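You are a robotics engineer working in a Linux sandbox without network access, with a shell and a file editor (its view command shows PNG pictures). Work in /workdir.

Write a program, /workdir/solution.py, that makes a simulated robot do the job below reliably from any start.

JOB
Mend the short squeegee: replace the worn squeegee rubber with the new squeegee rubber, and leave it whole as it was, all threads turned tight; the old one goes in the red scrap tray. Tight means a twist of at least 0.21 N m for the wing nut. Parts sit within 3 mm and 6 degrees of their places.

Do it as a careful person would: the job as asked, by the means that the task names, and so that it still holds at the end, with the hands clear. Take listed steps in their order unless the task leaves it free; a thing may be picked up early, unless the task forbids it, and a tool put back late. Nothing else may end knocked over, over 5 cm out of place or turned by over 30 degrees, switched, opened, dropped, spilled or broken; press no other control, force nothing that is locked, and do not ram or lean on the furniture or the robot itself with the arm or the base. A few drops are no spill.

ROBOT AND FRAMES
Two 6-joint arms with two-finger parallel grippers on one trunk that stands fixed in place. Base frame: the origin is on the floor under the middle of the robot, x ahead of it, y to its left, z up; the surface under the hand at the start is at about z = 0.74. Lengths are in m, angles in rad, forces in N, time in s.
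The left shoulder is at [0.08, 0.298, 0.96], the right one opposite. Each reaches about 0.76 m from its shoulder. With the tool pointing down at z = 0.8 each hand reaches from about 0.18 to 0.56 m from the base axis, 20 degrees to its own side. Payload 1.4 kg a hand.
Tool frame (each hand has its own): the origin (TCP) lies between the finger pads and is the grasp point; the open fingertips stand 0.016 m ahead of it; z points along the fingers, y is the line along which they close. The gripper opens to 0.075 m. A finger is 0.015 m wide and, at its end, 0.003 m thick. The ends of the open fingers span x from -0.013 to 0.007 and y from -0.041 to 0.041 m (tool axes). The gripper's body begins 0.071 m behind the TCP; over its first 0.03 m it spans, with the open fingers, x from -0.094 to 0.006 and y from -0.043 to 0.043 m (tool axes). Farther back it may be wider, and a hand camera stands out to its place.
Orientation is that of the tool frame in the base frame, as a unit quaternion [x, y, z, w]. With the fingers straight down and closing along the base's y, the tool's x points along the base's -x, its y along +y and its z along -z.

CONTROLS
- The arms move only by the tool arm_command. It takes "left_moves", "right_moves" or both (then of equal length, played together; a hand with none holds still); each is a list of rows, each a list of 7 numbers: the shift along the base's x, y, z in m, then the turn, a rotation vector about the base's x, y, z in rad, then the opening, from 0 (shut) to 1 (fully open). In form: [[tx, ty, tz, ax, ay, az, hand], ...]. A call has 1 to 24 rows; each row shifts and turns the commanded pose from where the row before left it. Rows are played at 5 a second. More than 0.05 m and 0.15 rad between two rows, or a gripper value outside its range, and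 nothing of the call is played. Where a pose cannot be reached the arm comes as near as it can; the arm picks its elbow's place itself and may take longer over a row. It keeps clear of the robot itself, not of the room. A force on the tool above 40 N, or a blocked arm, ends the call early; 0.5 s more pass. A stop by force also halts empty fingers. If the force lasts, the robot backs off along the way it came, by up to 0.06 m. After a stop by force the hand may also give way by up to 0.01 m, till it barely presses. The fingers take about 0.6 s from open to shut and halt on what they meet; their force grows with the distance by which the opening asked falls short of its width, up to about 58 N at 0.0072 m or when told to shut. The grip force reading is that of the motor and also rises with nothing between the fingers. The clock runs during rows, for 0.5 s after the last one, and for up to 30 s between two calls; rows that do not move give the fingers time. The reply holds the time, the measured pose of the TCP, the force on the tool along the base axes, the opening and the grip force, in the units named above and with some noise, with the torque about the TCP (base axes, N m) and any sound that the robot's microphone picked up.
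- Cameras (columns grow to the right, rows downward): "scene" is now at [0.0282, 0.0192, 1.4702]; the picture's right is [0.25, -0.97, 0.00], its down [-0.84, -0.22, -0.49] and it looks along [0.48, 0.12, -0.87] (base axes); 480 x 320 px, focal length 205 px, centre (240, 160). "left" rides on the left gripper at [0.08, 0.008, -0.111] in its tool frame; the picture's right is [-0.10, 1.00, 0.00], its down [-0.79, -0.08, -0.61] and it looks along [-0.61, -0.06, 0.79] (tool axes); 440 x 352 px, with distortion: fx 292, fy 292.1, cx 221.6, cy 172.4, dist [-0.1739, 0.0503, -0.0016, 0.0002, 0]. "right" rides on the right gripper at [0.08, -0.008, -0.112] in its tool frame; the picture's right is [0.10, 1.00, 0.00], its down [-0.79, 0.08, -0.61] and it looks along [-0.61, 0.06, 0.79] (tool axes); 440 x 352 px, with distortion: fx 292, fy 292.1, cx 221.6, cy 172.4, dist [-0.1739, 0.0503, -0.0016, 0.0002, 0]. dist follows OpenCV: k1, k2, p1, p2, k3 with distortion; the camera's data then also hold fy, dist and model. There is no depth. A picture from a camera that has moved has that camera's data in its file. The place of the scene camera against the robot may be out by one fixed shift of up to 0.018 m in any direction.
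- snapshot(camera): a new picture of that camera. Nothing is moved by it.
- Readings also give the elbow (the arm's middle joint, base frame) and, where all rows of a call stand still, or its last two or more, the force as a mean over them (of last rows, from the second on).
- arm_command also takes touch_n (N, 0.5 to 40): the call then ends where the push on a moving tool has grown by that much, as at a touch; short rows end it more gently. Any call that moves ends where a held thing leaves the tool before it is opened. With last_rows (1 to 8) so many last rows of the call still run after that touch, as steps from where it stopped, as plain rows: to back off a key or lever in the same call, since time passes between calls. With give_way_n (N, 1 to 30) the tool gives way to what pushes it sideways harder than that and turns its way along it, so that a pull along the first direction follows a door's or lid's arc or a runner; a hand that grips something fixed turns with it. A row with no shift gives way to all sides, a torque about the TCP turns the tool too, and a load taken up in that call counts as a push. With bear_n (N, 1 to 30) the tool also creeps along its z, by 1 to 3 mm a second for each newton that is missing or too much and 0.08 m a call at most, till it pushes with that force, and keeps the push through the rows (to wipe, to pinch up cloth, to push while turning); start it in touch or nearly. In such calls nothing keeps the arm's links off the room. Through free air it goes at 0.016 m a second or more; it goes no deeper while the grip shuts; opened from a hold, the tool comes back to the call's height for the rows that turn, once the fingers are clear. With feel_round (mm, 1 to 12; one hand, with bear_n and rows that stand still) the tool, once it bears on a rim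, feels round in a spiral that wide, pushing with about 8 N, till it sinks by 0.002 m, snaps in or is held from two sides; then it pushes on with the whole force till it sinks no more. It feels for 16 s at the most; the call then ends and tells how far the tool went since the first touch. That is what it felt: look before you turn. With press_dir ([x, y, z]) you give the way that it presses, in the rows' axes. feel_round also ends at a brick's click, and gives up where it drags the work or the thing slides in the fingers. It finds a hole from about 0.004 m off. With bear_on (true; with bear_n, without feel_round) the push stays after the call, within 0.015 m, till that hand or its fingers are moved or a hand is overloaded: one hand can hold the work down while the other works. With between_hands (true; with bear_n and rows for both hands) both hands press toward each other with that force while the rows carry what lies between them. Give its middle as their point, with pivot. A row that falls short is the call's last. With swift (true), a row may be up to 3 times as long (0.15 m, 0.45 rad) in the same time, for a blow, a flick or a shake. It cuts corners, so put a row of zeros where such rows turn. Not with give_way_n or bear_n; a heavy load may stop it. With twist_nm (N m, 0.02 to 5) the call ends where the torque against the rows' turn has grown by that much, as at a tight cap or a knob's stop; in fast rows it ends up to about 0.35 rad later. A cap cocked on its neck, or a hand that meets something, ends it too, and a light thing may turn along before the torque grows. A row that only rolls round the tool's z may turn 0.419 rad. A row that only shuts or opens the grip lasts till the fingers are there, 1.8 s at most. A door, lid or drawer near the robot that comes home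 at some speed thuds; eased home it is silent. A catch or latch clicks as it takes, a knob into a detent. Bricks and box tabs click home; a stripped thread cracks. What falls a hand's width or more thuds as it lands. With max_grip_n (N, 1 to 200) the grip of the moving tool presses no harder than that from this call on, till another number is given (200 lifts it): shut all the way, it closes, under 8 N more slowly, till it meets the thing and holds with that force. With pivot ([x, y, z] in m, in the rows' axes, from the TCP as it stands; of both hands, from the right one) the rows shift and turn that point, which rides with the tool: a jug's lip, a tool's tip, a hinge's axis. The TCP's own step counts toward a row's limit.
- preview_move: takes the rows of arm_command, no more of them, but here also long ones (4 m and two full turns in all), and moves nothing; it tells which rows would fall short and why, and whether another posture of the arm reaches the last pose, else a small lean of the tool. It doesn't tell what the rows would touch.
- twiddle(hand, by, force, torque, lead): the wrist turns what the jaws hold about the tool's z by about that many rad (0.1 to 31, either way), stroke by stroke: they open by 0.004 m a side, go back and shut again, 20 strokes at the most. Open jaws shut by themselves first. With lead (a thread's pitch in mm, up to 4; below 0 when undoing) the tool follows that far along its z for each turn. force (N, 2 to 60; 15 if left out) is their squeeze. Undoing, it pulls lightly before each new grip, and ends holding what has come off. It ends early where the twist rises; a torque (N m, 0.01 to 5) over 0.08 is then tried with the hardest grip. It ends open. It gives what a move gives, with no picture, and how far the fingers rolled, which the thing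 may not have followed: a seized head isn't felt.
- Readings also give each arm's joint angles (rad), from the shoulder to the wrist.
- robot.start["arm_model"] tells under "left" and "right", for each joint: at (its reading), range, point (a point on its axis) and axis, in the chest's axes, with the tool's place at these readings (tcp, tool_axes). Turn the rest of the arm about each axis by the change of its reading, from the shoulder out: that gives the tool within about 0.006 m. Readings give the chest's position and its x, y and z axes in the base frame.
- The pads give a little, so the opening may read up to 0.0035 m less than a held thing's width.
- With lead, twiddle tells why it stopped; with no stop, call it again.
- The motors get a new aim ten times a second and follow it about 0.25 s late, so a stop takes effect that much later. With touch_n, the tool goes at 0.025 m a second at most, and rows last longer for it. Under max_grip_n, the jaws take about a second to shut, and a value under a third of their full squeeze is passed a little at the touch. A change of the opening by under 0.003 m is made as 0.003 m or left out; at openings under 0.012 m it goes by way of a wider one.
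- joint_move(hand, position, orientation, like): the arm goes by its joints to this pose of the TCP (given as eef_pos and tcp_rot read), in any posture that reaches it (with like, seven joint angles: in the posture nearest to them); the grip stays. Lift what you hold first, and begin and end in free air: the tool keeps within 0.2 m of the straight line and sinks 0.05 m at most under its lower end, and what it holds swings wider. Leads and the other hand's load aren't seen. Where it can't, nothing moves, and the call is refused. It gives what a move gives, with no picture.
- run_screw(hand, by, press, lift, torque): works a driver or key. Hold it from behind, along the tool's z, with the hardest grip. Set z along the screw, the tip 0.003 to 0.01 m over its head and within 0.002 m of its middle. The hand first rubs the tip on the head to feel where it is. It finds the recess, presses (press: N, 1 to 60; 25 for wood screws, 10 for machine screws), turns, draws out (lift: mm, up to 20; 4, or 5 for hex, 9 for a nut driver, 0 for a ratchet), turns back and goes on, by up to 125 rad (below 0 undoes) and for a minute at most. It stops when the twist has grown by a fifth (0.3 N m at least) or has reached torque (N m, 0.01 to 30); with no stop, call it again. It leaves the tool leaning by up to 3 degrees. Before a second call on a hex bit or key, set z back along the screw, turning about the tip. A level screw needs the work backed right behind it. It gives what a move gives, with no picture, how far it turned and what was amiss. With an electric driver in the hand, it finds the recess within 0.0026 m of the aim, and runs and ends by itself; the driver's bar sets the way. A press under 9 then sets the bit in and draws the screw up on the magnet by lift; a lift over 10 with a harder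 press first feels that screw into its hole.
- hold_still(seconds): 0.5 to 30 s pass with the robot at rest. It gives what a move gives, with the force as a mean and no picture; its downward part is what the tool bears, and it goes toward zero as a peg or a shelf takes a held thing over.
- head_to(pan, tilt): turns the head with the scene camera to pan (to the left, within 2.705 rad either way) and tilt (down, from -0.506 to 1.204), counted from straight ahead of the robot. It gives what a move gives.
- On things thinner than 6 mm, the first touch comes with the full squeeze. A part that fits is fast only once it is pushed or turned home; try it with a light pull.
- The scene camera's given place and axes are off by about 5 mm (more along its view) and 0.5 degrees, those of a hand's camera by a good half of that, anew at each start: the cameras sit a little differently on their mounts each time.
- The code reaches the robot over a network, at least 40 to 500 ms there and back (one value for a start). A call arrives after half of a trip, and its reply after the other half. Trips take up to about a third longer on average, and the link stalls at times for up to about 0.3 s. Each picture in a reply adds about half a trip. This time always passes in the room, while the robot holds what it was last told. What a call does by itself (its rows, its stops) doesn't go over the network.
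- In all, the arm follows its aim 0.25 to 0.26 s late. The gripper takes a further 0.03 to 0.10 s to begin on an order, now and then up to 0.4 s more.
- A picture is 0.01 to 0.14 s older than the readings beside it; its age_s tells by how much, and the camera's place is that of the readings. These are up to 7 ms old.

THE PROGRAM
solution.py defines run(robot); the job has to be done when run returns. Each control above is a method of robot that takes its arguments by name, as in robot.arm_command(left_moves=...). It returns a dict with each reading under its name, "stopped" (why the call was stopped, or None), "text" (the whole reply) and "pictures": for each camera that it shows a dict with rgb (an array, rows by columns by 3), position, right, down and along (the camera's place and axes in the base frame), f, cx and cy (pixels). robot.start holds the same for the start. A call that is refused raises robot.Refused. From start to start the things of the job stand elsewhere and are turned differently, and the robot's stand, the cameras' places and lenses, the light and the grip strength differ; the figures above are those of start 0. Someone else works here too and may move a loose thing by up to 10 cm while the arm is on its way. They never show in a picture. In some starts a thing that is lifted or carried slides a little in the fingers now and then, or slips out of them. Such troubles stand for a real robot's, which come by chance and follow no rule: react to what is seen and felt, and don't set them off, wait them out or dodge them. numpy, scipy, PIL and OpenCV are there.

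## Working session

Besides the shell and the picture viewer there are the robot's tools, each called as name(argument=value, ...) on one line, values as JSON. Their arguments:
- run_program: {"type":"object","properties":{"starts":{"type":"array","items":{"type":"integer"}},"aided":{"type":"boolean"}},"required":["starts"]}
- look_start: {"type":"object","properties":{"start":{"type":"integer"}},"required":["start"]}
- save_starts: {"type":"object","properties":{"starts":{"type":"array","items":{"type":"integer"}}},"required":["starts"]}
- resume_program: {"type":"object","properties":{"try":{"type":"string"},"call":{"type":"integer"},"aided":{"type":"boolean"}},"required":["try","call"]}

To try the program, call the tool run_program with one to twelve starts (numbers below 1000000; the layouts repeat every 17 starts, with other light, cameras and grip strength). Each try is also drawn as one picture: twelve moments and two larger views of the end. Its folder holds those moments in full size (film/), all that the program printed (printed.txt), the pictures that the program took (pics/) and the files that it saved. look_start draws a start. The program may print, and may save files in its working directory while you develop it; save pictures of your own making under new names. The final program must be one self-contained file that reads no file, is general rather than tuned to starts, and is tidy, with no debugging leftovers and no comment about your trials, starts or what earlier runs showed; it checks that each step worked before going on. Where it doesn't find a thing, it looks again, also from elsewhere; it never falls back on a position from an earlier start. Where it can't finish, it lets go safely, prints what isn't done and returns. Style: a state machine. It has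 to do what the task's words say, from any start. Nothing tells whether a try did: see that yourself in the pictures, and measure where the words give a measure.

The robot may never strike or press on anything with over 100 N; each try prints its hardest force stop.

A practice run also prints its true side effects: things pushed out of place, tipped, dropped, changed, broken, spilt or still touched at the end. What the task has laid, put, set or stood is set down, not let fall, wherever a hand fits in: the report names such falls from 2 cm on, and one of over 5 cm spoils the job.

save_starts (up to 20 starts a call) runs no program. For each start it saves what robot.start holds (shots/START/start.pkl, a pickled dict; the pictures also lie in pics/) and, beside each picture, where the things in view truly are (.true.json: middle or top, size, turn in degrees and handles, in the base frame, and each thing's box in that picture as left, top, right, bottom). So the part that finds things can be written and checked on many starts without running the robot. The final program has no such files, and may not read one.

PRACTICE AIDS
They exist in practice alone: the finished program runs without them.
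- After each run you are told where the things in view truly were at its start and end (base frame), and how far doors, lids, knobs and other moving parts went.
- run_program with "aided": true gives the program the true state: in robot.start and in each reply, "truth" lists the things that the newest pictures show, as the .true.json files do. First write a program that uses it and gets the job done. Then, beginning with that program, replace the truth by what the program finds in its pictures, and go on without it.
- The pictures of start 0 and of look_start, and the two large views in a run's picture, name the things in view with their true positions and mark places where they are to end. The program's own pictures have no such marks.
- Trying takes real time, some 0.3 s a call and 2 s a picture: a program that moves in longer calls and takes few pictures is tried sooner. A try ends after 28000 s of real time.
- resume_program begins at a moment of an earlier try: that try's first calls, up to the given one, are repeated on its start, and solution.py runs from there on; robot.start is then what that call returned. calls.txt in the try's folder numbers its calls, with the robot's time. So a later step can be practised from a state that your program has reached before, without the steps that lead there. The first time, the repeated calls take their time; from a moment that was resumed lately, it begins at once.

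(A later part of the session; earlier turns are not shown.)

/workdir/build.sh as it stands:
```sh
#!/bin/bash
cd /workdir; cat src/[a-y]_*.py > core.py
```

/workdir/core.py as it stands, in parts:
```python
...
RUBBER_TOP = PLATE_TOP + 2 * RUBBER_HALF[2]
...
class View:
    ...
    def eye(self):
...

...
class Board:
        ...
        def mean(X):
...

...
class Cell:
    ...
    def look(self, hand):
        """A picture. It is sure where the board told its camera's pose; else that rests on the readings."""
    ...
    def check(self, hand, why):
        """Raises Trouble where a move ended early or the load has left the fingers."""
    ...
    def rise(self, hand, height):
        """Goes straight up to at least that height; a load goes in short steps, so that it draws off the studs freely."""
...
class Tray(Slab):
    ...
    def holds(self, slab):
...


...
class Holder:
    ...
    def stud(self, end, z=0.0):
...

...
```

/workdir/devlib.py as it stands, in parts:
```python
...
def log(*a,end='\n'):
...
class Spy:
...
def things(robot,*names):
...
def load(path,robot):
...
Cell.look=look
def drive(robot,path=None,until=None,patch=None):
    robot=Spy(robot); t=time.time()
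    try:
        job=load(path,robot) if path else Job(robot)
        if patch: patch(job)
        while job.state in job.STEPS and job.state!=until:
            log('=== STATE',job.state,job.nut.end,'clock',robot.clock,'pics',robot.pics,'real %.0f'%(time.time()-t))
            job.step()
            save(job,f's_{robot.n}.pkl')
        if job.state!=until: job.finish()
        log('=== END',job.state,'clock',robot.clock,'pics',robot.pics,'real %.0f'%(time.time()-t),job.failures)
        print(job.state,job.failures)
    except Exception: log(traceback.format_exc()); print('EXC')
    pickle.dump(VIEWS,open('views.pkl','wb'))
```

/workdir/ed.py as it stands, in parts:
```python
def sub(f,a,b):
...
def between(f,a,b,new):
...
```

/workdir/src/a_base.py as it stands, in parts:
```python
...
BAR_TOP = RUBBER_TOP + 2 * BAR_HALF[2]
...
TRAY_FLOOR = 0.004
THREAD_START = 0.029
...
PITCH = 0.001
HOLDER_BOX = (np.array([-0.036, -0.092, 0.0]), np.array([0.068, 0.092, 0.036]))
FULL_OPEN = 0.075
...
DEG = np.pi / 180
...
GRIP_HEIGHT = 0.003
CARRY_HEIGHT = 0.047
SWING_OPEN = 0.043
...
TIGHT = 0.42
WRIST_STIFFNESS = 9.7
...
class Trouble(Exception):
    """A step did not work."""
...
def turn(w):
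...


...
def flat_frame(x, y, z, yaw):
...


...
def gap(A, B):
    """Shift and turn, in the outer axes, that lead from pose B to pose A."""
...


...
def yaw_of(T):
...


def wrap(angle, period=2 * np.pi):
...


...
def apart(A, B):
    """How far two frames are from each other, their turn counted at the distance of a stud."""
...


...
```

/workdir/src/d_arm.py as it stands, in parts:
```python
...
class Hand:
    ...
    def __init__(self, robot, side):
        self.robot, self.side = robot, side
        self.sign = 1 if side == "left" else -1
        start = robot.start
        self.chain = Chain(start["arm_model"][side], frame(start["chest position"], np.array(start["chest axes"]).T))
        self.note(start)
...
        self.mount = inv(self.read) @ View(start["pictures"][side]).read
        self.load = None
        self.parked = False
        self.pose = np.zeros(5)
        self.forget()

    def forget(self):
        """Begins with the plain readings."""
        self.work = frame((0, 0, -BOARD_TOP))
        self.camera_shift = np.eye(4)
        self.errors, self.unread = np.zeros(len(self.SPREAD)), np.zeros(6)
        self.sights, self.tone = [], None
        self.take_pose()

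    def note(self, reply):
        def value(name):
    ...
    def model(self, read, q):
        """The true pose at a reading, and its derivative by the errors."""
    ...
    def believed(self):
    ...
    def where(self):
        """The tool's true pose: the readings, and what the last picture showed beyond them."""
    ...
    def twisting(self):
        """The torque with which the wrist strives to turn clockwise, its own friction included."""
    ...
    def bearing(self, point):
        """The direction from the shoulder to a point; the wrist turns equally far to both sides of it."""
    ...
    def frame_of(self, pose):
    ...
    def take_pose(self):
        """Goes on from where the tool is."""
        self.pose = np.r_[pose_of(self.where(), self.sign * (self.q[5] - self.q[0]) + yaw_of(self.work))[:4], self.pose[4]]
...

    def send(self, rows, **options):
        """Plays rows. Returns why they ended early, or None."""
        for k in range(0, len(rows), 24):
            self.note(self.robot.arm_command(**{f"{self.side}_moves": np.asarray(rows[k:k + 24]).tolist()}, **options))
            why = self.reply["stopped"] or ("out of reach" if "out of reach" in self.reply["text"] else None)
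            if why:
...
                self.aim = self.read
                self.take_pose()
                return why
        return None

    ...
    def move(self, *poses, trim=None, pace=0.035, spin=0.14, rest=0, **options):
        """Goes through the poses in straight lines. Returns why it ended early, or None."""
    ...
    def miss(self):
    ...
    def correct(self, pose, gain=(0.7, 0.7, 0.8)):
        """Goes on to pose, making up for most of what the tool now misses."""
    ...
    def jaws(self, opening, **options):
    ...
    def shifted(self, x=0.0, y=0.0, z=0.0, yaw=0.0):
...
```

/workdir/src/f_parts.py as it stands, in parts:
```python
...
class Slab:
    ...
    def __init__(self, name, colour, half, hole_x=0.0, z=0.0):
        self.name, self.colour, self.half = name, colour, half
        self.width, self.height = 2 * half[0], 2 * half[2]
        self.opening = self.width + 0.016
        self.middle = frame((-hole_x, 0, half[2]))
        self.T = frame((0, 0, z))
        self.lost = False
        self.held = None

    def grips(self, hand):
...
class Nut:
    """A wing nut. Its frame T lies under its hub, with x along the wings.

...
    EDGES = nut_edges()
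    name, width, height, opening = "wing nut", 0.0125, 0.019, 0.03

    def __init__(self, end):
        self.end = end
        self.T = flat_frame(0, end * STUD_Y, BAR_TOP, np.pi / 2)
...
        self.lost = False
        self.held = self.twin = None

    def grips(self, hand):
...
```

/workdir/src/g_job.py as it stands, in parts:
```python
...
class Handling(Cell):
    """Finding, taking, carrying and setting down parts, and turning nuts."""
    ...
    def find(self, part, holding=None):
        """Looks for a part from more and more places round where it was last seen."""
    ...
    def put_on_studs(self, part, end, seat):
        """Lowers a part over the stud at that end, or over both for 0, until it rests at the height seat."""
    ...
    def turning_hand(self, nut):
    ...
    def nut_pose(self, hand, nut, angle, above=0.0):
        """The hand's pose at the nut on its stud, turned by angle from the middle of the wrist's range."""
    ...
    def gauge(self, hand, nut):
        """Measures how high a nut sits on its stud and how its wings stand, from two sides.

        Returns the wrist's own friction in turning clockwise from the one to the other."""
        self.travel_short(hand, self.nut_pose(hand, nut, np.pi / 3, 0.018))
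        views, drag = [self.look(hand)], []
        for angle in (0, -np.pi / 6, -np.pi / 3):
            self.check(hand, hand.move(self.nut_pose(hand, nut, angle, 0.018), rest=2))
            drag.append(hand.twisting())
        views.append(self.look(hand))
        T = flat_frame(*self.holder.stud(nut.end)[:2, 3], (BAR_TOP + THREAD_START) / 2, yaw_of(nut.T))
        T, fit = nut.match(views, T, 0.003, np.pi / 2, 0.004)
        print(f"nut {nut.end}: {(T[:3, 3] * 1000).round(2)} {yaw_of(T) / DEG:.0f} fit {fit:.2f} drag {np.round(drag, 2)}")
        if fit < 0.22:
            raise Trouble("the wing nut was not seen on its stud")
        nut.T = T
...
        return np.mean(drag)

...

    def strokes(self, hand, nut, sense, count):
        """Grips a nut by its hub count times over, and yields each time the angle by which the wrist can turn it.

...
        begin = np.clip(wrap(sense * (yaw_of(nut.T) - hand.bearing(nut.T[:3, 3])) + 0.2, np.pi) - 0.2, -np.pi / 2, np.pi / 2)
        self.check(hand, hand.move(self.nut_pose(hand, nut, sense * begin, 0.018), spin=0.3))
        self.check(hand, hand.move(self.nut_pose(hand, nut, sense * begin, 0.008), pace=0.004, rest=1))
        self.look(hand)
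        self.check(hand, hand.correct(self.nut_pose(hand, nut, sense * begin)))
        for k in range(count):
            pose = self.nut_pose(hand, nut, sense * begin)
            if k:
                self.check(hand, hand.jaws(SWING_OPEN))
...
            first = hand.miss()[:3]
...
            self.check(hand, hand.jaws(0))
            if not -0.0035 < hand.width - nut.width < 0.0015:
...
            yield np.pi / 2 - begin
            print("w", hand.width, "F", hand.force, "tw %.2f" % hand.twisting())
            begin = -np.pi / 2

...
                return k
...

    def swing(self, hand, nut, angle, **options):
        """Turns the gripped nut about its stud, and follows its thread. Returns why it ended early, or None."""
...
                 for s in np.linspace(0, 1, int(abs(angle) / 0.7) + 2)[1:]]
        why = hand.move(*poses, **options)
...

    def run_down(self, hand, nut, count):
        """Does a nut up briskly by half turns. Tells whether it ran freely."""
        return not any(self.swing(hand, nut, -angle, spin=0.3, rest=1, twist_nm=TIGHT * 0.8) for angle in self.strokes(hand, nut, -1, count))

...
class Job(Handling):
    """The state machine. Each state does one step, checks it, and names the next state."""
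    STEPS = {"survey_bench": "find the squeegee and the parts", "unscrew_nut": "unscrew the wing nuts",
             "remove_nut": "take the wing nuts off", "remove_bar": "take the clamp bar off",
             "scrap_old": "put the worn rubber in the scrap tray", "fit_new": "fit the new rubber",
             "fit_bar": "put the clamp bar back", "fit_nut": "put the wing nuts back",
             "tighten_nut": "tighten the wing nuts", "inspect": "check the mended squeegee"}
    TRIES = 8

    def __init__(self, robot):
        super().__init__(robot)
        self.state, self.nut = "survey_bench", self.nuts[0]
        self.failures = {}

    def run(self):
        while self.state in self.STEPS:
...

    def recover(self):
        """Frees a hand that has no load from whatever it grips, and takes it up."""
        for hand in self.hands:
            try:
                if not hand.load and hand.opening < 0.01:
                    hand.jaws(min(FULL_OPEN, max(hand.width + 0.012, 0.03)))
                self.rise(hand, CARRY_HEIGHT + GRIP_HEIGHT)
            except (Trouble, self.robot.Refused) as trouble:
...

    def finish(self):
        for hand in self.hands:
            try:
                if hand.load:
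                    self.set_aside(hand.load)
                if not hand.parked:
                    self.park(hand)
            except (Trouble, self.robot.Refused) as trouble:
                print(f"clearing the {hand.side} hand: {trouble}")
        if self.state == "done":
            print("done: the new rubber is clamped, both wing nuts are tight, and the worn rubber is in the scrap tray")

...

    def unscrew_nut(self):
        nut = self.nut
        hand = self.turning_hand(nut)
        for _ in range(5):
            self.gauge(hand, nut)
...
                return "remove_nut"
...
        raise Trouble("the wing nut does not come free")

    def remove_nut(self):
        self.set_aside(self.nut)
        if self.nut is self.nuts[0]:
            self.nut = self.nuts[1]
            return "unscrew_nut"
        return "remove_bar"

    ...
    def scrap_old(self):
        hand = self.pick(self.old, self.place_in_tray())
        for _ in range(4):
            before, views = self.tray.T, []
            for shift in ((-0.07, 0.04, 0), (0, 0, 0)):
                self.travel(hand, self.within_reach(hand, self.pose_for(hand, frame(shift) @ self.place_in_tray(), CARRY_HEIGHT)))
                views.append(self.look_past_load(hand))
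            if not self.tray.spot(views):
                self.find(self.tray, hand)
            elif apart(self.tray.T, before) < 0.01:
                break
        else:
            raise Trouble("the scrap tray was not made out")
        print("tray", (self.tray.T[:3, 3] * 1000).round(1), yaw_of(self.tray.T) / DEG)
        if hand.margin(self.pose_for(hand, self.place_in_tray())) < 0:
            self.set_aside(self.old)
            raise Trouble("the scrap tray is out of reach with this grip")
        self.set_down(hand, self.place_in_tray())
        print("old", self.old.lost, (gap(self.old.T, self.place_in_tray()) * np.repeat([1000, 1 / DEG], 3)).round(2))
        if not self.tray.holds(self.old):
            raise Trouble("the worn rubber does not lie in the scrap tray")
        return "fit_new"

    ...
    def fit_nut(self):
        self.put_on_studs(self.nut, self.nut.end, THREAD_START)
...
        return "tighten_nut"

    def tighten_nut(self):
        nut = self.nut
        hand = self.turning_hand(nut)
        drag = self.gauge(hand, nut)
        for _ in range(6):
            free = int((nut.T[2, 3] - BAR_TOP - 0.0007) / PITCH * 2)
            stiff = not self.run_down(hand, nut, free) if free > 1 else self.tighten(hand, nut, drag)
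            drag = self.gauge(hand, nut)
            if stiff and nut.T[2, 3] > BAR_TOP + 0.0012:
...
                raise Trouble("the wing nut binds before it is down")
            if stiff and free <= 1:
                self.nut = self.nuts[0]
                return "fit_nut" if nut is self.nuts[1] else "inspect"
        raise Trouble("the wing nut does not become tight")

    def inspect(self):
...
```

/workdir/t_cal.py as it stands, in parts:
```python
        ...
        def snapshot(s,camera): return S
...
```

```bash
cd /workdir; cat ed.py; cat > e1.py <<'E'
from ed import *
sub('src/a_base.py','SWING_OPEN = 0.043\n','SWING_OPEN = 0.043\nBEAR_DOWN = 0.0035\n')
sub('src/a_base.py','THREAD_START = 0.029\n','THREAD_START = 0.029\nTHREAD_CLEARED = THREAD_START + 0.0012\n')
sub('src/d_arm.py','''        self.opening = self.width
        self.mount''','''        self.aim, self.opening = self.read, self.width
        self.mount''')
sub('src/d_arm.py','''        self.aim, self.trim = self.read, gap(self.believed(), self.frame_of(self.pose))''',
'''        self.trim = gap(self.model(self.aim, self.q)[0], self.frame_of(self.pose))''')
sub('src/d_arm.py','''            if why:
                self.take_pose()
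''','''            if why:
                self.note(self.robot.hold_still(seconds=0.5))
                self.aim = self.read
                self.take_pose()
''')
sub('src/f_parts.py','''        self.lost = False
        self.held = self.twin = None
''','''        self.wound = BAR_TOP
        self.lost = False
        self.held = self.twin = None
''')
sub('src/f_parts.py','''    """A wing nut. Its frame T lies under its hub, with x along the wings."""''',
'''    """A wing nut. Its frame T lies under its hub, with x along the wings.

    wound is the height that it would have on its stud if the thread had no end."""''')
sub('src/g_job.py','''        nut.T = T
        return np.mean(drag)''','''        nut.T = T
        nut.wound = T[2, 3] if T[2, 3] < THREAD_START - 0.0007 else max(nut.wound, min(T[2, 3], THREAD_START))
        return np.mean(drag)''')
between('src/g_job.py','    def strokes(self','    def run_down(self','''    def strokes(self, hand, nut, sense, count):
        """Grips a nut by its hub count times over, and yields each time the angle by which the wrist can turn it.

        The sense is 1 for undoing and -1 for doing up. The hand bears down, so that the squeegee stays in its cleats."""
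        begin = np.clip(wrap(sense * (yaw_of(nut.T) - hand.bearing(nut.T[:3, 3])) + 0.2, np.pi) - 0.2, -np.pi / 2, np.pi / 2)
        self.check(hand, hand.move(self.nut_pose(hand, nut, sense * begin, 0.018), spin=0.3))
        self.check(hand, hand.move(self.nut_pose(hand, nut, sense * begin, 0.008), pace=0.004, rest=1))
        self.look(hand)
        self.check(hand, hand.correct(self.nut_pose(hand, nut, sense * begin)))
        for k in range(count):
            pose = self.nut_pose(hand, nut, sense * begin)
            if k:
                self.check(hand, hand.jaws(SWING_OPEN))
                self.check(hand, hand.move(np.r_[pose[:3], hand.pose[3:]], pose, spin=0.35, rest=1))
            first = hand.miss()[:3]
            n = self.settle(hand, pose)
            print("stroke", k, (first * 1000).round(1), (hand.miss()[:3] * 1000).round(1), n, "trim", (hand.trim * np.repeat([1000, 1 / DEG], 3)).round(1), end=" ")
            self.check(hand, hand.jaws(0))
            if not -0.0035 < hand.width - nut.width < 0.0015:
                raise Trouble(f"the grip missed the hub of the wing nut {hand.width}")
            self.check(hand, hand.move(hand.shifted(z=-BEAR_DOWN)))
            print("F", hand.force[2], end=" ")
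            yield np.pi / 2 - begin
            print("w", hand.width, "F", hand.force, "tw %.2f" % hand.twisting())
            begin = -np.pi / 2

    def settle(self, hand, pose):
        """Corrects the hand's place until it is close enough to pose for a grip."""
        for k in range(9):
            if (abs(hand.miss()[:3]) < np.array([0.0018, 0.0018, 0.0013]) * (1 + k / 10)).all():
                return k
            self.check(hand, hand.correct(pose, np.array([0.7, 0.7, 0.8]) / (1 + k / 6)))
        raise Trouble("the hand did not come to rest at the wing nut")

    def swing(self, hand, nut, angle, **options):
        """Turns the gripped nut about its stud, and follows its thread. Returns why it ended early, or None."""
        arm, climb, start = hand.where()[:3, 3] - nut.T[:3, 3], angle * PITCH / (2 * np.pi), hand.pose
        poses = [start + np.r_[(turn((0, 0, s * angle)) - np.eye(3)) @ arm + (0, 0, s * climb), s * angle, 0]
                 for s in np.linspace(0, 1, int(abs(angle) / 0.7) + 2)[1:]]
        why = hand.move(*poses, **options)
        nut.wound += (hand.pose[3] - start[3]) * PITCH / (2 * np.pi)
        nut.T = flat_frame(*nut.T[:2, 3], np.clip(nut.wound, BAR_TOP, THREAD_START), hand.pose[3])
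        return why

    def undo(self, hand, nut, height):
        """Undoes a nut by half turns until it is wound up to that height."""
        for angle in self.strokes(hand, nut, 1, 20):
            self.check(hand, self.swing(hand, nut, angle, spin=0.33, rest=1))
            if nut.wound > height:
                break

''')
between('src/g_job.py','    def recover(self','    def finish(self','''    def recover(self):
        """Frees a hand that has no load from whatever it grips, and takes it up."""
        for hand in self.hands:
            try:
                if not hand.load and hand.opening < 0.01:
                    hand.jaws(min(FULL_OPEN, max(hand.width + 0.012, 0.03)))
                self.rise(hand, CARRY_HEIGHT + GRIP_HEIGHT)
            except (Trouble, self.robot.Refused) as trouble:
                print(f"raising the {hand.side} hand: {trouble}")

''')
between('src/g_job.py','    def unscrew_nut(self','    def remove_nut(self','''    def unscrew_nut(self):
        nut = self.nut
        hand = self.turning_hand(nut)
        for _ in range(5):
            self.gauge(hand, nut)
            if nut.wound > THREAD_CLEARED:
                return "remove_nut"
            self.undo(hand, nut, THREAD_CLEARED)
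        raise Trouble("the wing nut does not come free")

''')
sub('src/g_job.py','''        self.put_on_studs(self.nut, self.nut.end, THREAD_START)
''','''        self.put_on_studs(self.nut, self.nut.end, THREAD_START)
        self.nut.wound = THREAD_START
''')
sub('src/g_job.py','self.undo(hand, nut, 4)','self.undo(hand, nut, nut.wound + 2 * PITCH)')
sub('src/g_job.py','TRIES = 6','TRIES = 8')
E
python e1.py && ./build.sh && grep -n "def inspect" -A8 src/g_job.py
```

```text
def sub(f,a,b):
    f='/workdir/'+f; s=open(f).read(); assert s.count(a)==1,(f,a,s.count(a)); open(f,'w').write(s.replace(a,b))
def between(f,a,b,new):
    f='/workdir/'+f; s=open(f).read(); assert s.count(a)==1,(f,a,s.count(a)); i=s.index(a); j=s.index(b,i) if b else len(s); open(f,'w').write(s[:i]+new+s[j:])
488:    def inspect(self):
489-        nut = self.nuts[1]
490-        hand = self.turning_hand(nut)
491-        self.tighten(hand, nut, self.gauge(hand, nut))
492-        self.gauge(hand, nut)
493-        return "done"
494-
495-
496-def run(robot):
```

```bash
cd /workdir; cat > e2.py <<'E'
from ed import *
sub('src/g_job.py','''        nut.wound += (hand.pose[3] - start[3]) * PITCH / (2 * np.pi)
''','''        nut.wound = (nut.wound if angle > 0 else nut.T[2, 3]) + (hand.pose[3] - start[3]) * PITCH / (2 * np.pi)
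''')
sub('src/g_job.py','''        self.nut.wound = THREAD_START
''','')
between('src/g_job.py','    def inspect(self','def run(robot)','''    def inspect(self):
        self.mended = True
        for part in (self.bar, self.tray, self.old):
            self.find(part)
        print("inspect", (gap(self.bar.T, self.holder.stud(0, RUBBER_TOP)) * np.repeat([1000, 1 / DEG], 3)).round(2))
        if apart(self.bar.T, self.holder.stud(0, RUBBER_TOP)) > 0.008:
            raise Trouble("the squeegee is not where it was")
        return "done" if self.tray.holds(self.old) else "scrap_old"


''')
sub('src/g_job.py','''            raise Trouble("the worn rubber does not lie in the scrap tray")
        return "fit_new"''','''            raise Trouble("the worn rubber does not lie in the scrap tray")
        return "inspect" if self.mended else "fit_new"''')
sub('src/g_job.py','''        self.failures = {}
''','''        self.mended = False
        self.failures = {}
''')
sub('devlib.py','''def drive(''','''_swing=Handling.swing
SPYSWING=[False]
def swing(self,hand,nut,angle,**o):
    why=_swing(self,hand,nut,angle,**o)
    if SPYSWING[0] and abs(angle)>1:
        self.robot.snapshot(camera=hand.side); log(things(self.robot,'holder'),end=' ')
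    return why
Handling.swing=swing
def drive(''')
E
python e2.py && ./build.sh && cat > solution.py <<'E'
import sys; sys.path.insert(0,'/workdir')
from devlib import *
SPYSWING[0]=True
def run(robot): drive(robot,until='remove_bar')
E
```

```text
(no output)
```

run_program(starts=[1,9,26,14], aided=true)

```text
start 1: the program ran to its end; ended at 453 s after 324 calls; force stops 0; side effects: none; picture: runs/022_start1/film.png
truly, at the start (base frame, m): new squeegee rubber middle [0.369, 0.295, 0.761], turned -90.0 degrees; clamp bar middle [0.355, 0.06, 0.768], turned -90.0 degrees; wing nut middle [0.355, 0.105, 0.781], turned -90.0 degrees; wing nut middle [0.355, 0.015, 0.781], turned -90.0 degrees; worn squeegee rubber middle [0.343, 0.06, 0.759], turned -90.0 degrees; red scrap tray top [0.375, -0.18, 0.753], turned -90.0 degrees; squeegee work board middle [0.325, 0.06, 0.748], turned -90.0 degrees; squeegee holder middle [0.379, 0.06, 0.767], turned -90.0 degrees; red scrap tray middle [0.375, -0.18, 0.761], turned -90.0 degrees; squeegee leaflet middle [0.632, 0.076, 0.873], turned -97.0 degrees
truly, at the end (base frame, m): new squeegee rubber middle [0.369, 0.295, 0.761], turned -90.0 degrees; clamp bar middle [0.356, 0.06, 0.768], turned -90.0 degrees; wing nut middle [0.28, 0.118, 0.758], turned 59.0 degrees; wing nut middle [0.281, 0.0, 0.758], turned 51.0 degrees; worn squeegee rubber middle [0.344, 0.06, 0.759], turned -90.0 degrees; red scrap tray top [0.375, -0.18, 0.753], turned -90.0 degrees; squeegee work board middle [0.325, 0.06, 0.748], turned -90.0 degrees; squeegee holder middle [0.379, 0.06, 0.767], turned -90.0 degrees; red scrap tray middle [0.375, -0.18, 0.761], turned -90.0 degrees; squeegee leaflet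 middle [0.632, 0.076, 0.873], turned -97.0 degrees; printed yellow t-shirt middle [0.391, 0.67, 0.775], its own corners (two of the hem, then the upper outer ends) [[0.471, 0.666, 0.742], [0.396, 0.647, 0.741], [0.374, 0.768, 0.741], [0.452, 0.597, 0.743]], the middle of its top edge [0.299, 0.723, 0.742], 17% lying open
remove_bar {}

start 9: the program ran to its end; ended at 494 s after 368 calls; force stops 0; side effects: none; picture: runs/022_start9/film.png
truly, at the start (base frame, m): new squeegee rubber middle [0.519, 0.295, 0.761], turned -90.0 degrees; clamp bar middle [0.505, 0.06, 0.768], turned -90.0 degrees; wing nut middle [0.505, 0.105, 0.781], turned -90.0 degrees; wing nut middle [0.505, 0.015, 0.781], turned -90.0 degrees; worn squeegee rubber middle [0.493, 0.06, 0.759], turned -90.0 degrees; red scrap tray top [0.525, -0.18, 0.753], turned -90.0 degrees; squeegee work board middle [0.475, 0.06, 0.748], turned -90.0 degrees; squeegee holder middle [0.529, 0.06, 0.767], turned -90.0 degrees; red scrap tray middle [0.525, -0.18, 0.761], turned -90.0 degrees; squeegee leaflet middle [0.742, 0.109, 0.873], turned -94.0 degrees
truly, at the end (base frame, m): new squeegee rubber middle [0.519, 0.295, 0.761], turned -90.0 degrees; clamp bar middle [0.505, 0.059, 0.769], turned -90.0 degrees; wing nut middle [0.431, 0.121, 0.758], turned 149.0 degrees; wing nut middle [0.431, 0.0, 0.758], turned 37.0 degrees; worn squeegee rubber middle [0.494, 0.06, 0.759], turned -90.0 degrees; red scrap tray top [0.525, -0.18, 0.753], turned -90.0 degrees; squeegee work board middle [0.475, 0.06, 0.748], turned -90.0 degrees; squeegee holder middle [0.528, 0.06, 0.769], turned -90.0 degrees; red scrap tray middle [0.525, -0.18, 0.761], turned -90.0 degrees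; squeegee leaflet middle [0.742, 0.109, 0.873], turned -94.0 degrees
remove_bar {('remove_nut', -1): 1}

start 26: the program ran to its end; ended at 599 s after 347 calls; force stops 0; side effects: none; picture: runs/022_start26/film.png
truly, at the start (base frame, m): new squeegee rubber middle [0.519, 0.295, 0.761], turned -90.0 degrees; clamp bar middle [0.505, 0.06, 0.768], turned -90.0 degrees; wing nut middle [0.505, 0.105, 0.781], turned -90.0 degrees; wing nut middle [0.505, 0.015, 0.781], turned -90.0 degrees; worn squeegee rubber middle [0.493, 0.06, 0.759], turned -90.0 degrees; red scrap tray top [0.525, -0.18, 0.753], turned -90.0 degrees; red scrap tray middle [0.525, -0.18, 0.761], turned -90.0 degrees; squeegee work board middle [0.475, 0.06, 0.748], turned -90.0 degrees; squeegee holder middle [0.529, 0.06, 0.767], turned -90.0 degrees; squeegee leaflet middle [0.742, 0.109, 0.873], turned -94.0 degrees
truly, at the end (base frame, m): new squeegee rubber middle [0.519, 0.295, 0.761], turned -90.0 degrees; clamp bar middle [0.504, 0.059, 0.768], turned -91.0 degrees; wing nut middle [0.431, 0.12, 0.758], turned 154.0 degrees; wing nut middle [0.429, 0.0, 0.758], turned 34.0 degrees; worn squeegee rubber middle [0.493, 0.06, 0.759], turned -90.0 degrees; red scrap tray top [0.525, -0.18, 0.753], turned -90.0 degrees; squeegee work board middle [0.475, 0.06, 0.748], turned -90.0 degrees; squeegee holder middle [0.528, 0.06, 0.767], turned -90.0 degrees; red scrap tray middle [0.525, -0.18, 0.761], turned -90.0 degrees; squeegee leaflet middle [0.742, 0.109, 0.873], turned -94.0 degrees
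remove_bar {}

start 14: the program ran to its end; ended at 496 s after 312 calls; force stops 0; side effects: none; picture: runs/022_start14/film.png
truly, at the start (base frame, m): new squeegee rubber middle [0.469, 0.195, 0.761], turned -90.0 degrees; clamp bar middle [0.455, -0.04, 0.768], turned -90.0 degrees; wing nut middle [0.455, 0.005, 0.781], turned -90.0 degrees; wing nut middle [0.455, -0.085, 0.781], turned -90.0 degrees; worn squeegee rubber middle [0.444, -0.04, 0.759], turned -90.0 degrees; squeegee work board middle [0.425, -0.04, 0.748], turned -90.0 degrees; squeegee holder middle [0.479, -0.04, 0.767], turned -90.0 degrees; red scrap tray middle [0.475, -0.28, 0.761], turned -90.0 degrees
truly, at the end (base frame, m): new squeegee rubber middle [0.469, 0.195, 0.761], turned -90.0 degrees; clamp bar middle [0.456, -0.04, 0.768], turned -90.0 degrees; wing nut middle [0.38, 0.021, 0.758], turned -47.0 degrees; wing nut middle [0.379, -0.1, 0.758], turned 31.0 degrees; worn squeegee rubber middle [0.444, -0.04, 0.759], turned -90.0 degrees; red scrap tray top [0.475, -0.28, 0.753], turned -90.0 degrees; squeegee work board middle [0.425, -0.04, 0.748], turned -90.0 degrees; squeegee holder middle [0.48, -0.04, 0.767], turned -90.0 degrees; red scrap tray middle [0.475, -0.28, 0.761], turned -90.0 degrees; printed yellow t-shirt middle [0.491, 0.57, 0.775], its own corners (two of the hem, then the upper outer ends) [[0.571, 0.566, 0.742], [0.496, 0.548, 0.741], [0.474, 0.669, 0.741], [0.552, 0.497, 0.743]], the middle of its top edge [0.399, 0.623, 0.742], 17% lying open; squeegee leaflet middle [0.75, 0.045, 0.873], turned -100.0 degrees
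remove_bar {}
```

```bash
cd /workdir; for s in 1 9; do echo "#### $s"; grep -v " look " runs/022_start$s/dev.txt | sed "s/('squeegee ', //; s/  */ /g" | cut -c1-200 | tail -n +8; done
```

```text
#### 1
[37] === STATE unscrew_nut 1 clock 44.8 pics 17 real 63
[44] nut 1: [-0.05 45. 22.82] 91 fit 0.44 drag [0.04 0.09 0.06]
[48] stroke 0 [-0.8 1. -0.2] [-0.8 1. -0.2] 0 trim [-1.6 0.7 -2.6 0.1 -0. 0.6] F 8.0 w 0.0118 F [ 3.3 4.3 10.2] tw -0.17
[55] stroke 1 [ 2.8 -2.1 3. ] [-0.5 0.3 1.3] 2 trim [-0.1 -0.5 1.4 -0.2 -0.5 -0.3] F -0.6 [[379, 60, 767], -90, 0)] w 0.0118 F [1.2 1.9 1.5] tw -0.16
[61] stroke 2 [-0.9 -1.5 -0.9] [-0.9 -1.5 -0.9] 0 trim [-0.1 -0.5 1.4 -0.2 -0.5 -0.3] F 3.8 [[379, 60, 767], -90, 0)] w 0.0118 F [-1.2 -1.6 2.7] tw -0.15
[67] stroke 3 [-0.8 -0.7 -0.4] [-0.8 -0.7 -0.4] 0 trim [-0.1 -0.5 1.4 -0.2 -0.5 -0.3] F -0.2 [[379, 61, 767], -90, 0)] w 0.0115 F [-0.2 -1.6 0.9] tw -0.14
[76] stroke 4 [-1.1 -1.3 -1.8] [-0.3 2.1 0.4] 3 trim [-0.6 -0.8 -0.1 0.2 -0.3 -0.1] F 3.4 [[379, 60, 767], -90, 0)] w 0.0115 F [-5.6 -7. 2.3] tw -0.20
[82] stroke 5 [ 0.2 -0. 0.7] [ 0.2 -0. 0.7] 0 trim [-0.6 -0.8 -0.1 0.2 -0.3 -0.1] F -0.3 [[379, 61, 767], -90, 0)] w 0.0112 F [-4.3 -5.4 0.2] tw -0.17
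[88] stroke 6 [-1. -0.7 0.9] [-1. -0.7 0.9] 0 trim [-0.6 -0.8 -0.1 0.2 -0.3 -0.1] F 1.5 [[379, 60, 767], -90, 0)] w 0.0112 F [-2.7 -4.2 1.3] tw -0.16
[95] stroke 7 [-0.2 -0.2 2. ] [-0.3 -0.4 0.8] 1 trim [-0.8 -1. 1.5 0.1 -0.3 -0.6] F 0.4 [[379, 61, 767], -90, 0)] w 0.0112 F [-5. -8.5 0.7] tw -0.15
[104] stroke 8 [-0.2 -0.2 1.4] [-0.7 -0.1 -1. ] 3 trim [-0.8 -0.2 0.5 0.3 -0.5 -0.3] F 4.9 [[379, 61, 767], -90, 0)] w 0.0112 F [ 0.5 -0.7 3.3] tw -0.20
[110] stroke 9 [-1. -1.5 0.9] [-1. -1.5 0.9] 0 trim [-0.8 -0.2 0.5 0.3 -0.5 -0.3] F 4.6 [[379, 61, 767], -90, 0)] w 0.0112 F [-4.4 -5.3 0.3] tw -0.13
[117] stroke 10 [-1.9 -2.9 -0.9] [-0.4 -0.8 0.1] 1 trim [-2.1 -2.2 -0.3 0. -0.2 -0.7] F 3.5 [[379, 60, 767], -90, 0)] w 0.0112 F [-2.3 -1.4 2. ] tw -0.16
[124] stroke 11 [0.8 0.4 1.4] [0.4 0.8 0.7] 1 trim [-1.6 -1.9 0.8 0. -0.2 -0.9] F 0.7 [[379, 61, 767], -90, 0)] w 0.0112 F [3.1 6.7 3.9] tw -0.17
[130] stroke 12 [-0.6 -0.2 1. ] [-0.6 -0.2 1. ] 0 trim [-1.6 -1.9 0.8 0. -0.2 -0.9] F 2.7 [[379, 61, 767], -90, 0)] w 0.0112 F [-3.5 -4.8 2.1] tw -0.17
[136] stroke 13 [-0.2 -0.8 -0.1] [-0.2 -0.8 -0.1] 0 trim [-1.6 -1.9 0.8 0. -0.2 -0.9] F 1.5 [[379, 61, 767], -90, 0)] w 0.0112 F [4. 4.9 5.5] tw -0.17
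[142] stroke 14 [-0.3 -1. -0.2] [-0.3 -1. -0.2] 0 trim [-1.6 -1.9 0.8 0. -0.2 -0.9] F 8.4 [[379, 61, 767], -90, 0)] w 0.0112 F [2.7 4.1 7.8] tw -0.15
[161] nut 1: [ 0.01 45.7 29.42] 126 fit 0.45 drag [0.06 0.08 0.06]
[161] === STATE remove_nut 1 clock 229.4 pics 37 real 346
[172] take [-0.39 0.55 0. 0. 0. -0. ] 0.32569805287426307
[178] follow nut [ 0.4 0.7 -0. 3.1 -1.6 -0. ] 0.29 0.30
[186] === STATE unscrew_nut -1 clock 258.9 pics 44 real 386
[194] nut -1: [ 0.25 -44.67 22.81] 90 fit 0.42 drag [0.07 0.1 0.09]
[198] stroke 0 [-1.3 0.5 -1. ] [-1.3 0.5 -1. ] 0 trim [-2.3 1.2 -3.9 0.3 0.1 0.5] F 8.6 w 0.0118 F [-3.5 -2.9 7.8] tw -0.16
[205] stroke 1 [-1.6 -3.2 2.8] [-0.3 0.1 0. ] 2 trim [-3.7 -1.4 -0.4 -0.1 -0.1 -0.4] F 1.4 [[379, 60, 767], -90, 0)] w 0.0118 F [-1.9 -3. 2. ] tw -0.17
[211] stroke 2 [-0. 0.5 -0.2] [-0. 0.5 -0.2] 0 trim [-3.7 -1.4 -0.4 -0.1 -0.1 -0.4] F 3.5 [[380, 60, 767], -90, 0)] w 0.0118 F [-4.5 -5.8 0.5] tw -0.16
[217] stroke 3 [ 1.5 0. -0.1] [ 1.5 0. -0.1] 0 trim [-3.7 -1.4 -0.4 -0.1 -0.1 -0.4] F 0.2 [[379, 60, 767], -90, 0)] w 0.0118 F [0.5 0.6 2.1] tw -0.17
[223] stroke 4 [ 1.1 0.2 -0.3] [ 1.1 0.2 -0.3] 0 trim [-3.7 -1.4 -0.4 -0.1 -0.1 -0.4] F 6.8 [[379, 60, 767], -90, 0)] w 0.0115 F [-4.4 -5.1 1.5] tw -0.18
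[229] stroke 5 [ 1.6 0.1 -0.7] [ 1.6 0.1 -0.7] 0 trim [-3.7 -1.4 -0.4 -0.1 -0.1 -0.4] F 5.1 [[379, 60, 767], -90, 0)] w 0.0115 F [-3.3 -4. 1.6] tw -0.16
[235] stroke 6 [0.7 0.3 0.3] [0.7 0.3 0.3] 0 trim [-3.7 -1.4 -0.4 -0.1 -0.1 -0.4] F -0.5 [[380, 60, 767], -90, 0)] w 0.0112 F [1.6 0. 0.3] tw -0.20
[241] stroke 7 [ 1.5 0.5 -0.2] [ 1.5 0.5 -0.2] 0 trim [-3.7 -1.4 -0.4 -0.1 -0.1 -0.4] F 3.4 [[380, 60, 767], -90, 0)] w 0.0112 F [-5.5 -5.4 0.4] tw -0.17
[247] stroke 8 [0.8 0.4 0.6] [0.8 0.4 0.6] 0 trim [-3.7 -1.4 -0.4 -0.1 -0.1 -0.4] F 2.0 [[380, 60, 767], -90, 0)] w 0.0112 F [-4.4 -5.1 1.8] tw -0.16
[253] stroke 9 [-0.7 -0.6 -0.4] [-0.7 -0.6 -0.4] 0 trim [-3.7 -1.4 -0.4 -0.1 -0.1 -0.4] F 2.8 [[380, 60, 767], -90, 0)] w 0.0112 F [-6.3 -6.1 1.6] tw -0.17
[259] stroke 10 [1. 0.2 0.7] [1. 0.2 0.7] 0 trim [-3.7 -1.4 -0.4 -0.1 -0.1 -0.4] F 2.3 [[379, 60, 767], -90, 0)] w 0.0112 F [-5.1 -6.2 2.6] tw -0.17
[265] stroke 11 [ 0.8 -0.2 0.1] [ 0.8 -0.2 0.1] 0 trim [-3.7 -1.4 -0.4 -0.1 -0.1 -0.4] F 2.0 [[380, 60, 767], -90, 0)] w 0.0112 F [-1.2 -1.3 3. ] tw -0.16
[271] stroke 12 [0.9 0.3 0.3] [0.9 0.3 0.3] 0 trim [-3.7 -1.4 -0.4 -0.1 -0.1 -0.4] F 1.8 [[379, 60, 767], -90, 0)] w 0.0112 F [-3. -3.6 0. ] tw -0.14
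[277] stroke 13 [1.4 0.9 0.1] [1.4 0.9 0.1] 0 trim [-3.7 -1.4 -0.4 -0.1 -0.1 -0.4] F 1.9 [[379, 60, 767], -90, 0)] w 0.0112 F [-4.2 -5.1 1.1] tw -0.12
[283] stroke 14 [0.7 0.6 1.2] [0.7 0.6 1.2] 0 trim [-3.7 -1.4 -0.4 -0.1 -0.1 -0.4] F 1.6 [[379, 60, 767], -90, 0)] w 0.0112 F [-2.7 -2.6 1. ] tw -0.16
[301] nut -1: [ 0.05 -45.36 29.27] 118 fit 0.48 drag [0.08 0.07 0.06]
[301] === STATE remove_nut -1 clock 423.9 pics 64 real 668
[310] take [ 0.08 -0.14 -0. -0. 0. 0. ] 0.1761292374652365
[316] follow nut [ 0.1 0.2 -0. 2.8 -2. -0. ] 0.30 0.31
[324] === END remove_bar clock 452.4 pics 70 real 711 {}
#### 9
[34] === STATE unscrew_nut 1 clock 44.0 pics 17 real 63
[42] nut 1: [ 0.13 45.18 22.73] 90 fit 0.46 drag [0.07 0.06 0.07]
[50] stroke 0 [-0.7 0.9 1.8] [0.5 0. 0.1] 4 trim [-2.4 1.3 3.9 -0.8 -0.7 -0.1] F 2.6 [[528, 61, 768], -90, 1)] w 0.0112 F [ 8.3 -4.3 0.5] tw -0.18
[57] stroke 1 [-4.6 -0.2 -4.8] [-0.1 -0.4 -0.5] 1 trim [-5.6 1.2 0.1 -0.5 -0. -0.5] F 4.5 [[529, 60, 767], -90, 0)] w 0.0112 F [ 3. -0.6 7.5] tw -0.21
[64] stroke 2 [ 0.1 -0.2 2.1] [ 0.1 0.3 -0.5] 1 trim [-5.5 1.1 1.8 -0.5 0.1 -0.5] F 6.1 [[529, 60, 767], -90, 0)] w 0.0112 F [ 4.3 -0.8 6.1] tw -0.17
[72] stroke 3 [-1.8 0.6 -2.9] [ 0.5 -0.2 -0.7] 2 trim [-5.6 1.3 -0.5 -0.4 -0. -0.3] F 8.6 [[529, 60, 767], -90, 0)] w 0.0112 F [ 6.4 -3. 7.9] tw -0.18
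[78] stroke 4 [-1.6 0. 1.1] [-1.6 0. 1.1] 0 trim [-5.6 1.3 -0.5 -0.4 -0. -0.3] F 6.8 [[529, 60, 767], -90, 0)] w 0.0112 F [ 6.4 -3.3 7.2] tw -0.19
[84] stroke 5 [-1.5 0.3 0.3] [-1.5 0.3 0.3] 0 trim [-5.6 1.3 -0.5 -0.4 -0. -0.3] F 4.8 [[529, 60, 767], -90, 1)] w 0.0112 F [-5. 2.4 4.1] tw -0.17
[91] stroke 6 [-0.4 -0.3 2.4] [0.4 0.2 1.1] 1 trim [-5.9 1. 1.4 -0.2 0.1 -0.5] F 5.0 [[529, 60, 767], -90, 0)] w 0.0112 F [ 7.2 -3.3 6.2] tw -0.14
[98] stroke 7 [ 0.4 -0.7 -1.3] [ 0.2 0. -1.1] 1 trim [-5.6 0.6 0.3 -0.4 0.1 -0.4] F 5.3 [[529, 60, 767], -90, 0)] w 0.0112 F [ 6.5 -3.4 6.5] tw -0.15
[104] stroke 8 [-1.6 0.1 -0.6] [-1.6 0.1 -0.6] 0 trim [-5.6 0.6 0.3 -0.4 0.1 -0.4] F 6.6 [[529, 60, 767], -90, 0)] w 0.0112 F [-4.2 1.7 3.8] tw -0.19
[110] stroke 9 [-1.3 -0.9 -0.4] [-1.3 -0.9 -0.4] 0 trim [-5.6 0.6 0.3 -0.4 0.1 -0.4] F 3.9 [[529, 60, 767], -90, 1)] w 0.0112 F [-6. 2.9 3.7] tw -0.16
[116] stroke 10 [-1.5 0.4 -0.5] [-1.5 0.4 -0.5] 0 trim [-5.6 0.6 0.3 -0.4 0.1 -0.4] F 7.2 [[529, 60, 767], -90, 0)] w 0.0112 F [-6.3 2.4 4.9] tw -0.18
[124] stroke 11 [-2. -0.2 -1. ] [-0.4 1.1 0.2] 2 trim [-6.1 -0.7 1. -0.5 -0. -0.4] F 2.3 [[529, 60, 767], -90, 1)] w 0.0112 F [ 7.8 -3.9 3.5] tw -0.15
[131] stroke 12 [-1.8 1.2 -1.8] [0.7 0.5 0.4] 1 trim [-7.3 0.2 -0.4 -0.4 0.2 -0.7] F 5.3 [[529, 60, 767], -90, 0)] w 0.0112 F [ 0.6 -0.3 7.4] tw -0.18
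[138] stroke 13 [ 0.5 -0.5 1.7] [-0.1 0.5 -0.6] 1 trim [-7. -0.2 1. -0.4 0.3 -0.6] F 3.0 [[529, 60, 767], -90, 0)] w 0.0112 F [ 6.6 -2.2 6.9] tw -0.18
[144] stroke 14 [-0.8 0.3 -0.5] [-0.8 0.3 -0.5] 0 trim [-7. -0.2 1. -0.4 0.3 -0.6] F 7.4 [[529, 60, 767], -90, 0)] w 0.0112 F [-6. 3.2 5.3] tw -0.16
[162] nut 1: [-0.83 45.07 29.26] 46 fit 0.43 drag [0.08 0.08 0.06]
[162] === STATE remove_nut 1 clock 230.6 pics 38 real 341
[177] take [0.41 0.41 0. 0. 0. 0. ] 0.13986514962237817
[183] follow nut [-0.1 0.1 -0. 2.5 4.9 0.1] 0.26 0.26
[191] === STATE unscrew_nut -1 clock 262.5 pics 47 real 385
[200] nut -1: [ 0.05 -45.13 23.09] 91 fit 0.44 drag [0.11 0.08 0.11]
[204] stroke 0 [ 0.1 1.5 -0.4] [ 0.1 1.5 -0.4] 0 trim [ 0.2 2.6 -0.8 0.5 -0.3 0.5] F 8.5 w 0.0112 F [5. 3.9 8.8] tw -0.28
[211] stroke 1 [-4.6 -1.1 -0.9] [ 0. -0. 0.3] 2 trim [-2.1 1.7 0.6 0.6 0.1 -0.3] F 4.5 [[527, 60, 771], -90, 6)] w 0.0112 F [-5. -2.5 2.8] tw -0.20
[219] stroke 2 [ 1.1 -2.8 -1.4] [0.6 0.2 0.2] 2 trim [ 1.8 1. 2.4 0.2 -0.8 -0.6] F 4.5 [[527, 60, 771], -90, 6)] w 0.0112 F [-10.5 -5.6 0.7] tw -0.20
[228] stroke 3 [-0.9 -1.1 1.4] [ 0. 0.1 -0. ] 3 trim [ 1.5 1. 2.3 0.2 -0.8 -0.2] F 4.1 [[528, 60, 770], -90, 5)] w 0.0112 F [-4.1 -3.6 3.9] tw -0.20
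[235] stroke 4 [-1.5 -1.2 1.9] [-0.2 1.2 -0.6] 1 trim [ 0.5 0.2 3.8 0.2 -0.6 -0.8] F 4.0 [[527, 60, 771], -90, 6)] w 0.0112 F [5.9 5. 5.8] tw -0.21
[241] stroke 5 [-0.2 -1.6 0.3] [-0.2 -1.6 0.3] 0 trim [ 0.5 0.2 3.8 0.2 -0.6 -0.8] F 5.1 [[528, 60, 768], -90, 2)] w 0.011 F [-4.8 -4.2 2. ] tw -0.17
[247] stroke 6 [-0.7 -0.9 0.6] [-0.7 -0.9 0.6] 0 trim [ 0.5 0.2 3.8 0.2 -0.6 -0.8] F 4.6 [[528, 60, 769], -90, 3)] w 0.011 F [3.2 2.6 6.2] tw -0.19
[253] stroke 7 [-0.2 -1.1 -0.5] [-0.2 -1.1 -0.5] 0 trim [ 0.5 0.2 3.8 0.2 -0.6 -0.8] F 1.5 [[527, 60, 770], -90, 5)] w 0.0112 F [-1.1 -0.5 2.9] tw -0.21
[261] stroke 8 [-1.9 -1.2 -3.1] [1.7 1.5 0.2] 2 trim [-0.9 -0.6 -0.1 -0.2 -0.3 -0.6] F 5.3 [[528, 60, 769], -90, 3)] w 0.0112 F [-7.9 -6.6 5. ] tw -0.20
[269] stroke 9 [-0.7 0.8 1.8] [ 0.6 0.2 -1.2] 2 trim [-0.4 0.6 3.1 0. -0.4 -0.6] F 4.6 [[527, 60, 771], -90, 7)] w 0.0112 F [-4.2 -2.2 3.2] tw -0.20
[276] stroke 10 [ 1.5 -0.5 1.4] [0.4 0.6 1.3] 1 trim [ 0.6 0.3 4.2 0. -0.6 -1. ] F 2.5 [[528, 60, 769], -90, 4)] w 0.0112 F [-10.2 -7.7 0. ] tw -0.19
[282] stroke 11 [-1. -0.6 0.8] [-1. -0.6 0.8] 0 trim [ 0.6 0.3 4.2 0. -0.6 -1. ] F 4.7 [[529, 60, 770], -89, 5)] w 0.0112 F [-2.7 -1.2 3.8] tw -0.20
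[288] stroke 12 [-0.6 -0.3 1.2] [-0.6 -0.3 1.2] 0 trim [ 0.6 0.3 4.2 0. -0.6 -1. ] F 2.3 [[529, 60, 770], -89, 4)] w 0.0112 F [4.7 3. 6.2] tw -0.16
[296] stroke 13 [-0.4 0.2 1.7] [1.5 1.9 0.1] 2 trim [-0.2 -0.1 3.3 0. -0.3 -0.7] F 0.4 [[529, 60, 770], -89, 4)] w 0.0114 F [-9.4 -6.9 0.1] tw -0.16
[305] stroke 14 [0. 0.3 2.5] [1.6 0.9 1.4] 3 trim [ 0.4 0.9 3.2 0. -0.8 -0.5] F 2.4 [[529, 60, 770], -89, 4)] w 0.0114 F [2.6 0.8 0.5] tw -0.08
[324] nut -1: [ -0.52 -45.72 29.91] 100 fit 0.42 drag [0.1 0.12 0.09]
[324] === STATE remove_nut -1 clock 446.9 pics 67 real 684
[338] take the wing nuts off: the fingers did not get round the wing nut
[339] === STATE remove_nut -1 clock 462.9 pics 73 real 701
[354] take [-0.03 0.14 0. 0. 0. 0. ] 0.18062104349550995
[360] follow nut [ 0.4 0.3 -0. 4.8 -6.2 -0.8] 0.12 0.13
[368] === END remove_bar clock 493.9 pics 82 real 755 {('remove_nut', -1): 1}
```

```bash
cd /workdir; cat > e3.py <<'E'
from ed import *
sub('src/a_base.py','BEAR_DOWN = 0.0035\n','BEAR_DOWN = 0.008\nLIGHT_GRIP, FULL_GRIP = 18, 200\n')
sub('src/g_job.py','''            if k:
                self.check(hand, hand.jaws(SWING_OPEN))
''','''            if k:
                self.open_at_nut(hand, nut)
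''')
sub('src/g_job.py','''            self.check(hand, hand.jaws(0))
            if not -0.0035 < hand.width - nut.width < 0.0015:
                raise Trouble(f"the grip missed the hub''','''            self.check(hand, hand.jaws(0, max_grip_n=squeeze(k)))
            if not -0.0035 < hand.width - nut.width < 0.0015:
                raise Trouble(f"the grip missed the hub''')
sub('src/g_job.py','def strokes(self, hand, nut, sense, count):','def strokes(self, hand, nut, sense, count, squeeze):')
sub('src/g_job.py','''    def settle(self''','''    def open_at_nut(self, hand, nut):
        """Eases the push on a nut, and opens the fingers."""
        self.check(hand, hand.move(np.r_[hand.pose[:2], max(hand.pose[2], self.nut_pose(hand, nut, 0, -0.003)[2]), hand.pose[3:]]))
        self.check(hand, hand.jaws(SWING_OPEN))

    def settle(self''')
E
python e3.py && ./build.sh && cat > solution.py <<'E'
import sys; sys.path.insert(0,'/workdir')
from devlib import *
import core
SPYSWING[0]=True
def run(robot):
    robot=Spy(robot); job=load('/workdir/runs/022_start9/s_191.pkl',robot)
    nut=job.nut; hand=job.turning_hand(nut); job.gauge(hand,nut)
    combos=[(200,0.008)]*3+[(18,0.008)]*3+[(10,0.008)]*2+[(200,0.013)]*3+[(30,0.008)]*2
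    def squeeze(k):
        core.BEAR_DOWN=combos[k][1]; log(combos[k],end=' '); return combos[k][0]
    for angle in job.strokes(hand,nut,1,len(combos),squeeze):
        robot.snapshot(camera=hand.side); log(hand.squeeze,things(robot,'holder'),end=' ')
        job.check(hand,job.swing(hand,nut,angle,spin=0.33,rest=1)); log(things(robot,'nut')[-1],'%.0f'%(hand.pose[3]/DEG),end=' ')
    job.open_at_nut(hand,nut); job.gauge(hand,nut)
E
```

```text
(no output)
```

resume_program(try="022_start9", call=191, aided=true)

```text
start 9: the program crashed; ended at 303 s after 29 calls; force stops 0; side effects: squeegee holder is still touched; squeegee bar is still touched; squeegee nut1 is still touched; picture: runs/023_start9/film.png
truly, at the start (base frame, m): new squeegee rubber middle [0.519, 0.295, 0.761], turned -90.0 degrees; clamp bar middle [0.505, 0.06, 0.768], turned -90.0 degrees; wing nut middle [0.505, 0.105, 0.781], turned -90.0 degrees; wing nut middle [0.505, 0.015, 0.781], turned -90.0 degrees; worn squeegee rubber middle [0.493, 0.06, 0.759], turned -90.0 degrees; red scrap tray top [0.525, -0.18, 0.753], turned -90.0 degrees; squeegee work board middle [0.475, 0.06, 0.748], turned -90.0 degrees; squeegee holder middle [0.529, 0.06, 0.767], turned -90.0 degrees; red scrap tray middle [0.525, -0.18, 0.761], turned -90.0 degrees; squeegee leaflet middle [0.742, 0.109, 0.873], turned -94.0 degrees
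truly, at the end (base frame, m): new squeegee rubber middle [0.519, 0.295, 0.761], turned -90.0 degrees; clamp bar middle [0.504, 0.061, 0.768], turned -90.0 degrees; wing nut middle [0.431, 0.121, 0.758], turned 149.0 degrees; wing nut middle [0.503, 0.016, 0.782], turned -102.0 degrees; worn squeegee rubber middle [0.493, 0.061, 0.759], turned -90.0 degrees; red scrap tray top [0.525, -0.18, 0.753], turned -90.0 degrees; squeegee holder middle [0.528, 0.061, 0.768], turned -90.0 degrees; squeegee work board middle [0.475, 0.06, 0.748], turned -90.0 degrees; red scrap tray middle [0.525, -0.18, 0.761], turned -90.0 degrees; squeegee leaflet middle [0.742, 0.109, 0.873], turned -94.0 degrees
Traceback (most recent call last):
  File "solution.py", line 11, in run
    for angle in job.strokes(hand,nut,1,len(combos),squeeze):
                 ~~~~~~~~~~~^^^^^^^^^^^^^^^^^^^^^^^^^^^^^^^^
  File "/workdir/core.py", line 1576, in strokes
    n = self.settle(hand, pose)
  File "/workdir/core.py", line 1598, in settle
    raise Trouble("the hand did not come to rest at the wing nut")
core.Trouble: the hand did not come to rest at the wing nut
```

```bash
cd /workdir; grep -v " look " $(ls -d runs/* | tail -1)/dev.txt | sed "s/('squeegee ', //g; s/  */ /g; s/trim \[[^]]*\]//" | cut -c1-260
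```

```text
[200] nut -1: [ -0. -45.18 23.31] 92 fit 0.44 drag [0.09 0.07 0.09]
[204] stroke 0 [-0.3 1.2 -0.8] [-0.3 1.2 -0.8] 0  (200, 0.008) F 12.6 53.4 [[529, 60, 767], -90, 0)] ('wing nut', [504, 15, 782], -77, 2) 122 w 0.0114 F [-7.9 -5.7 9.2] tw -0.30
```

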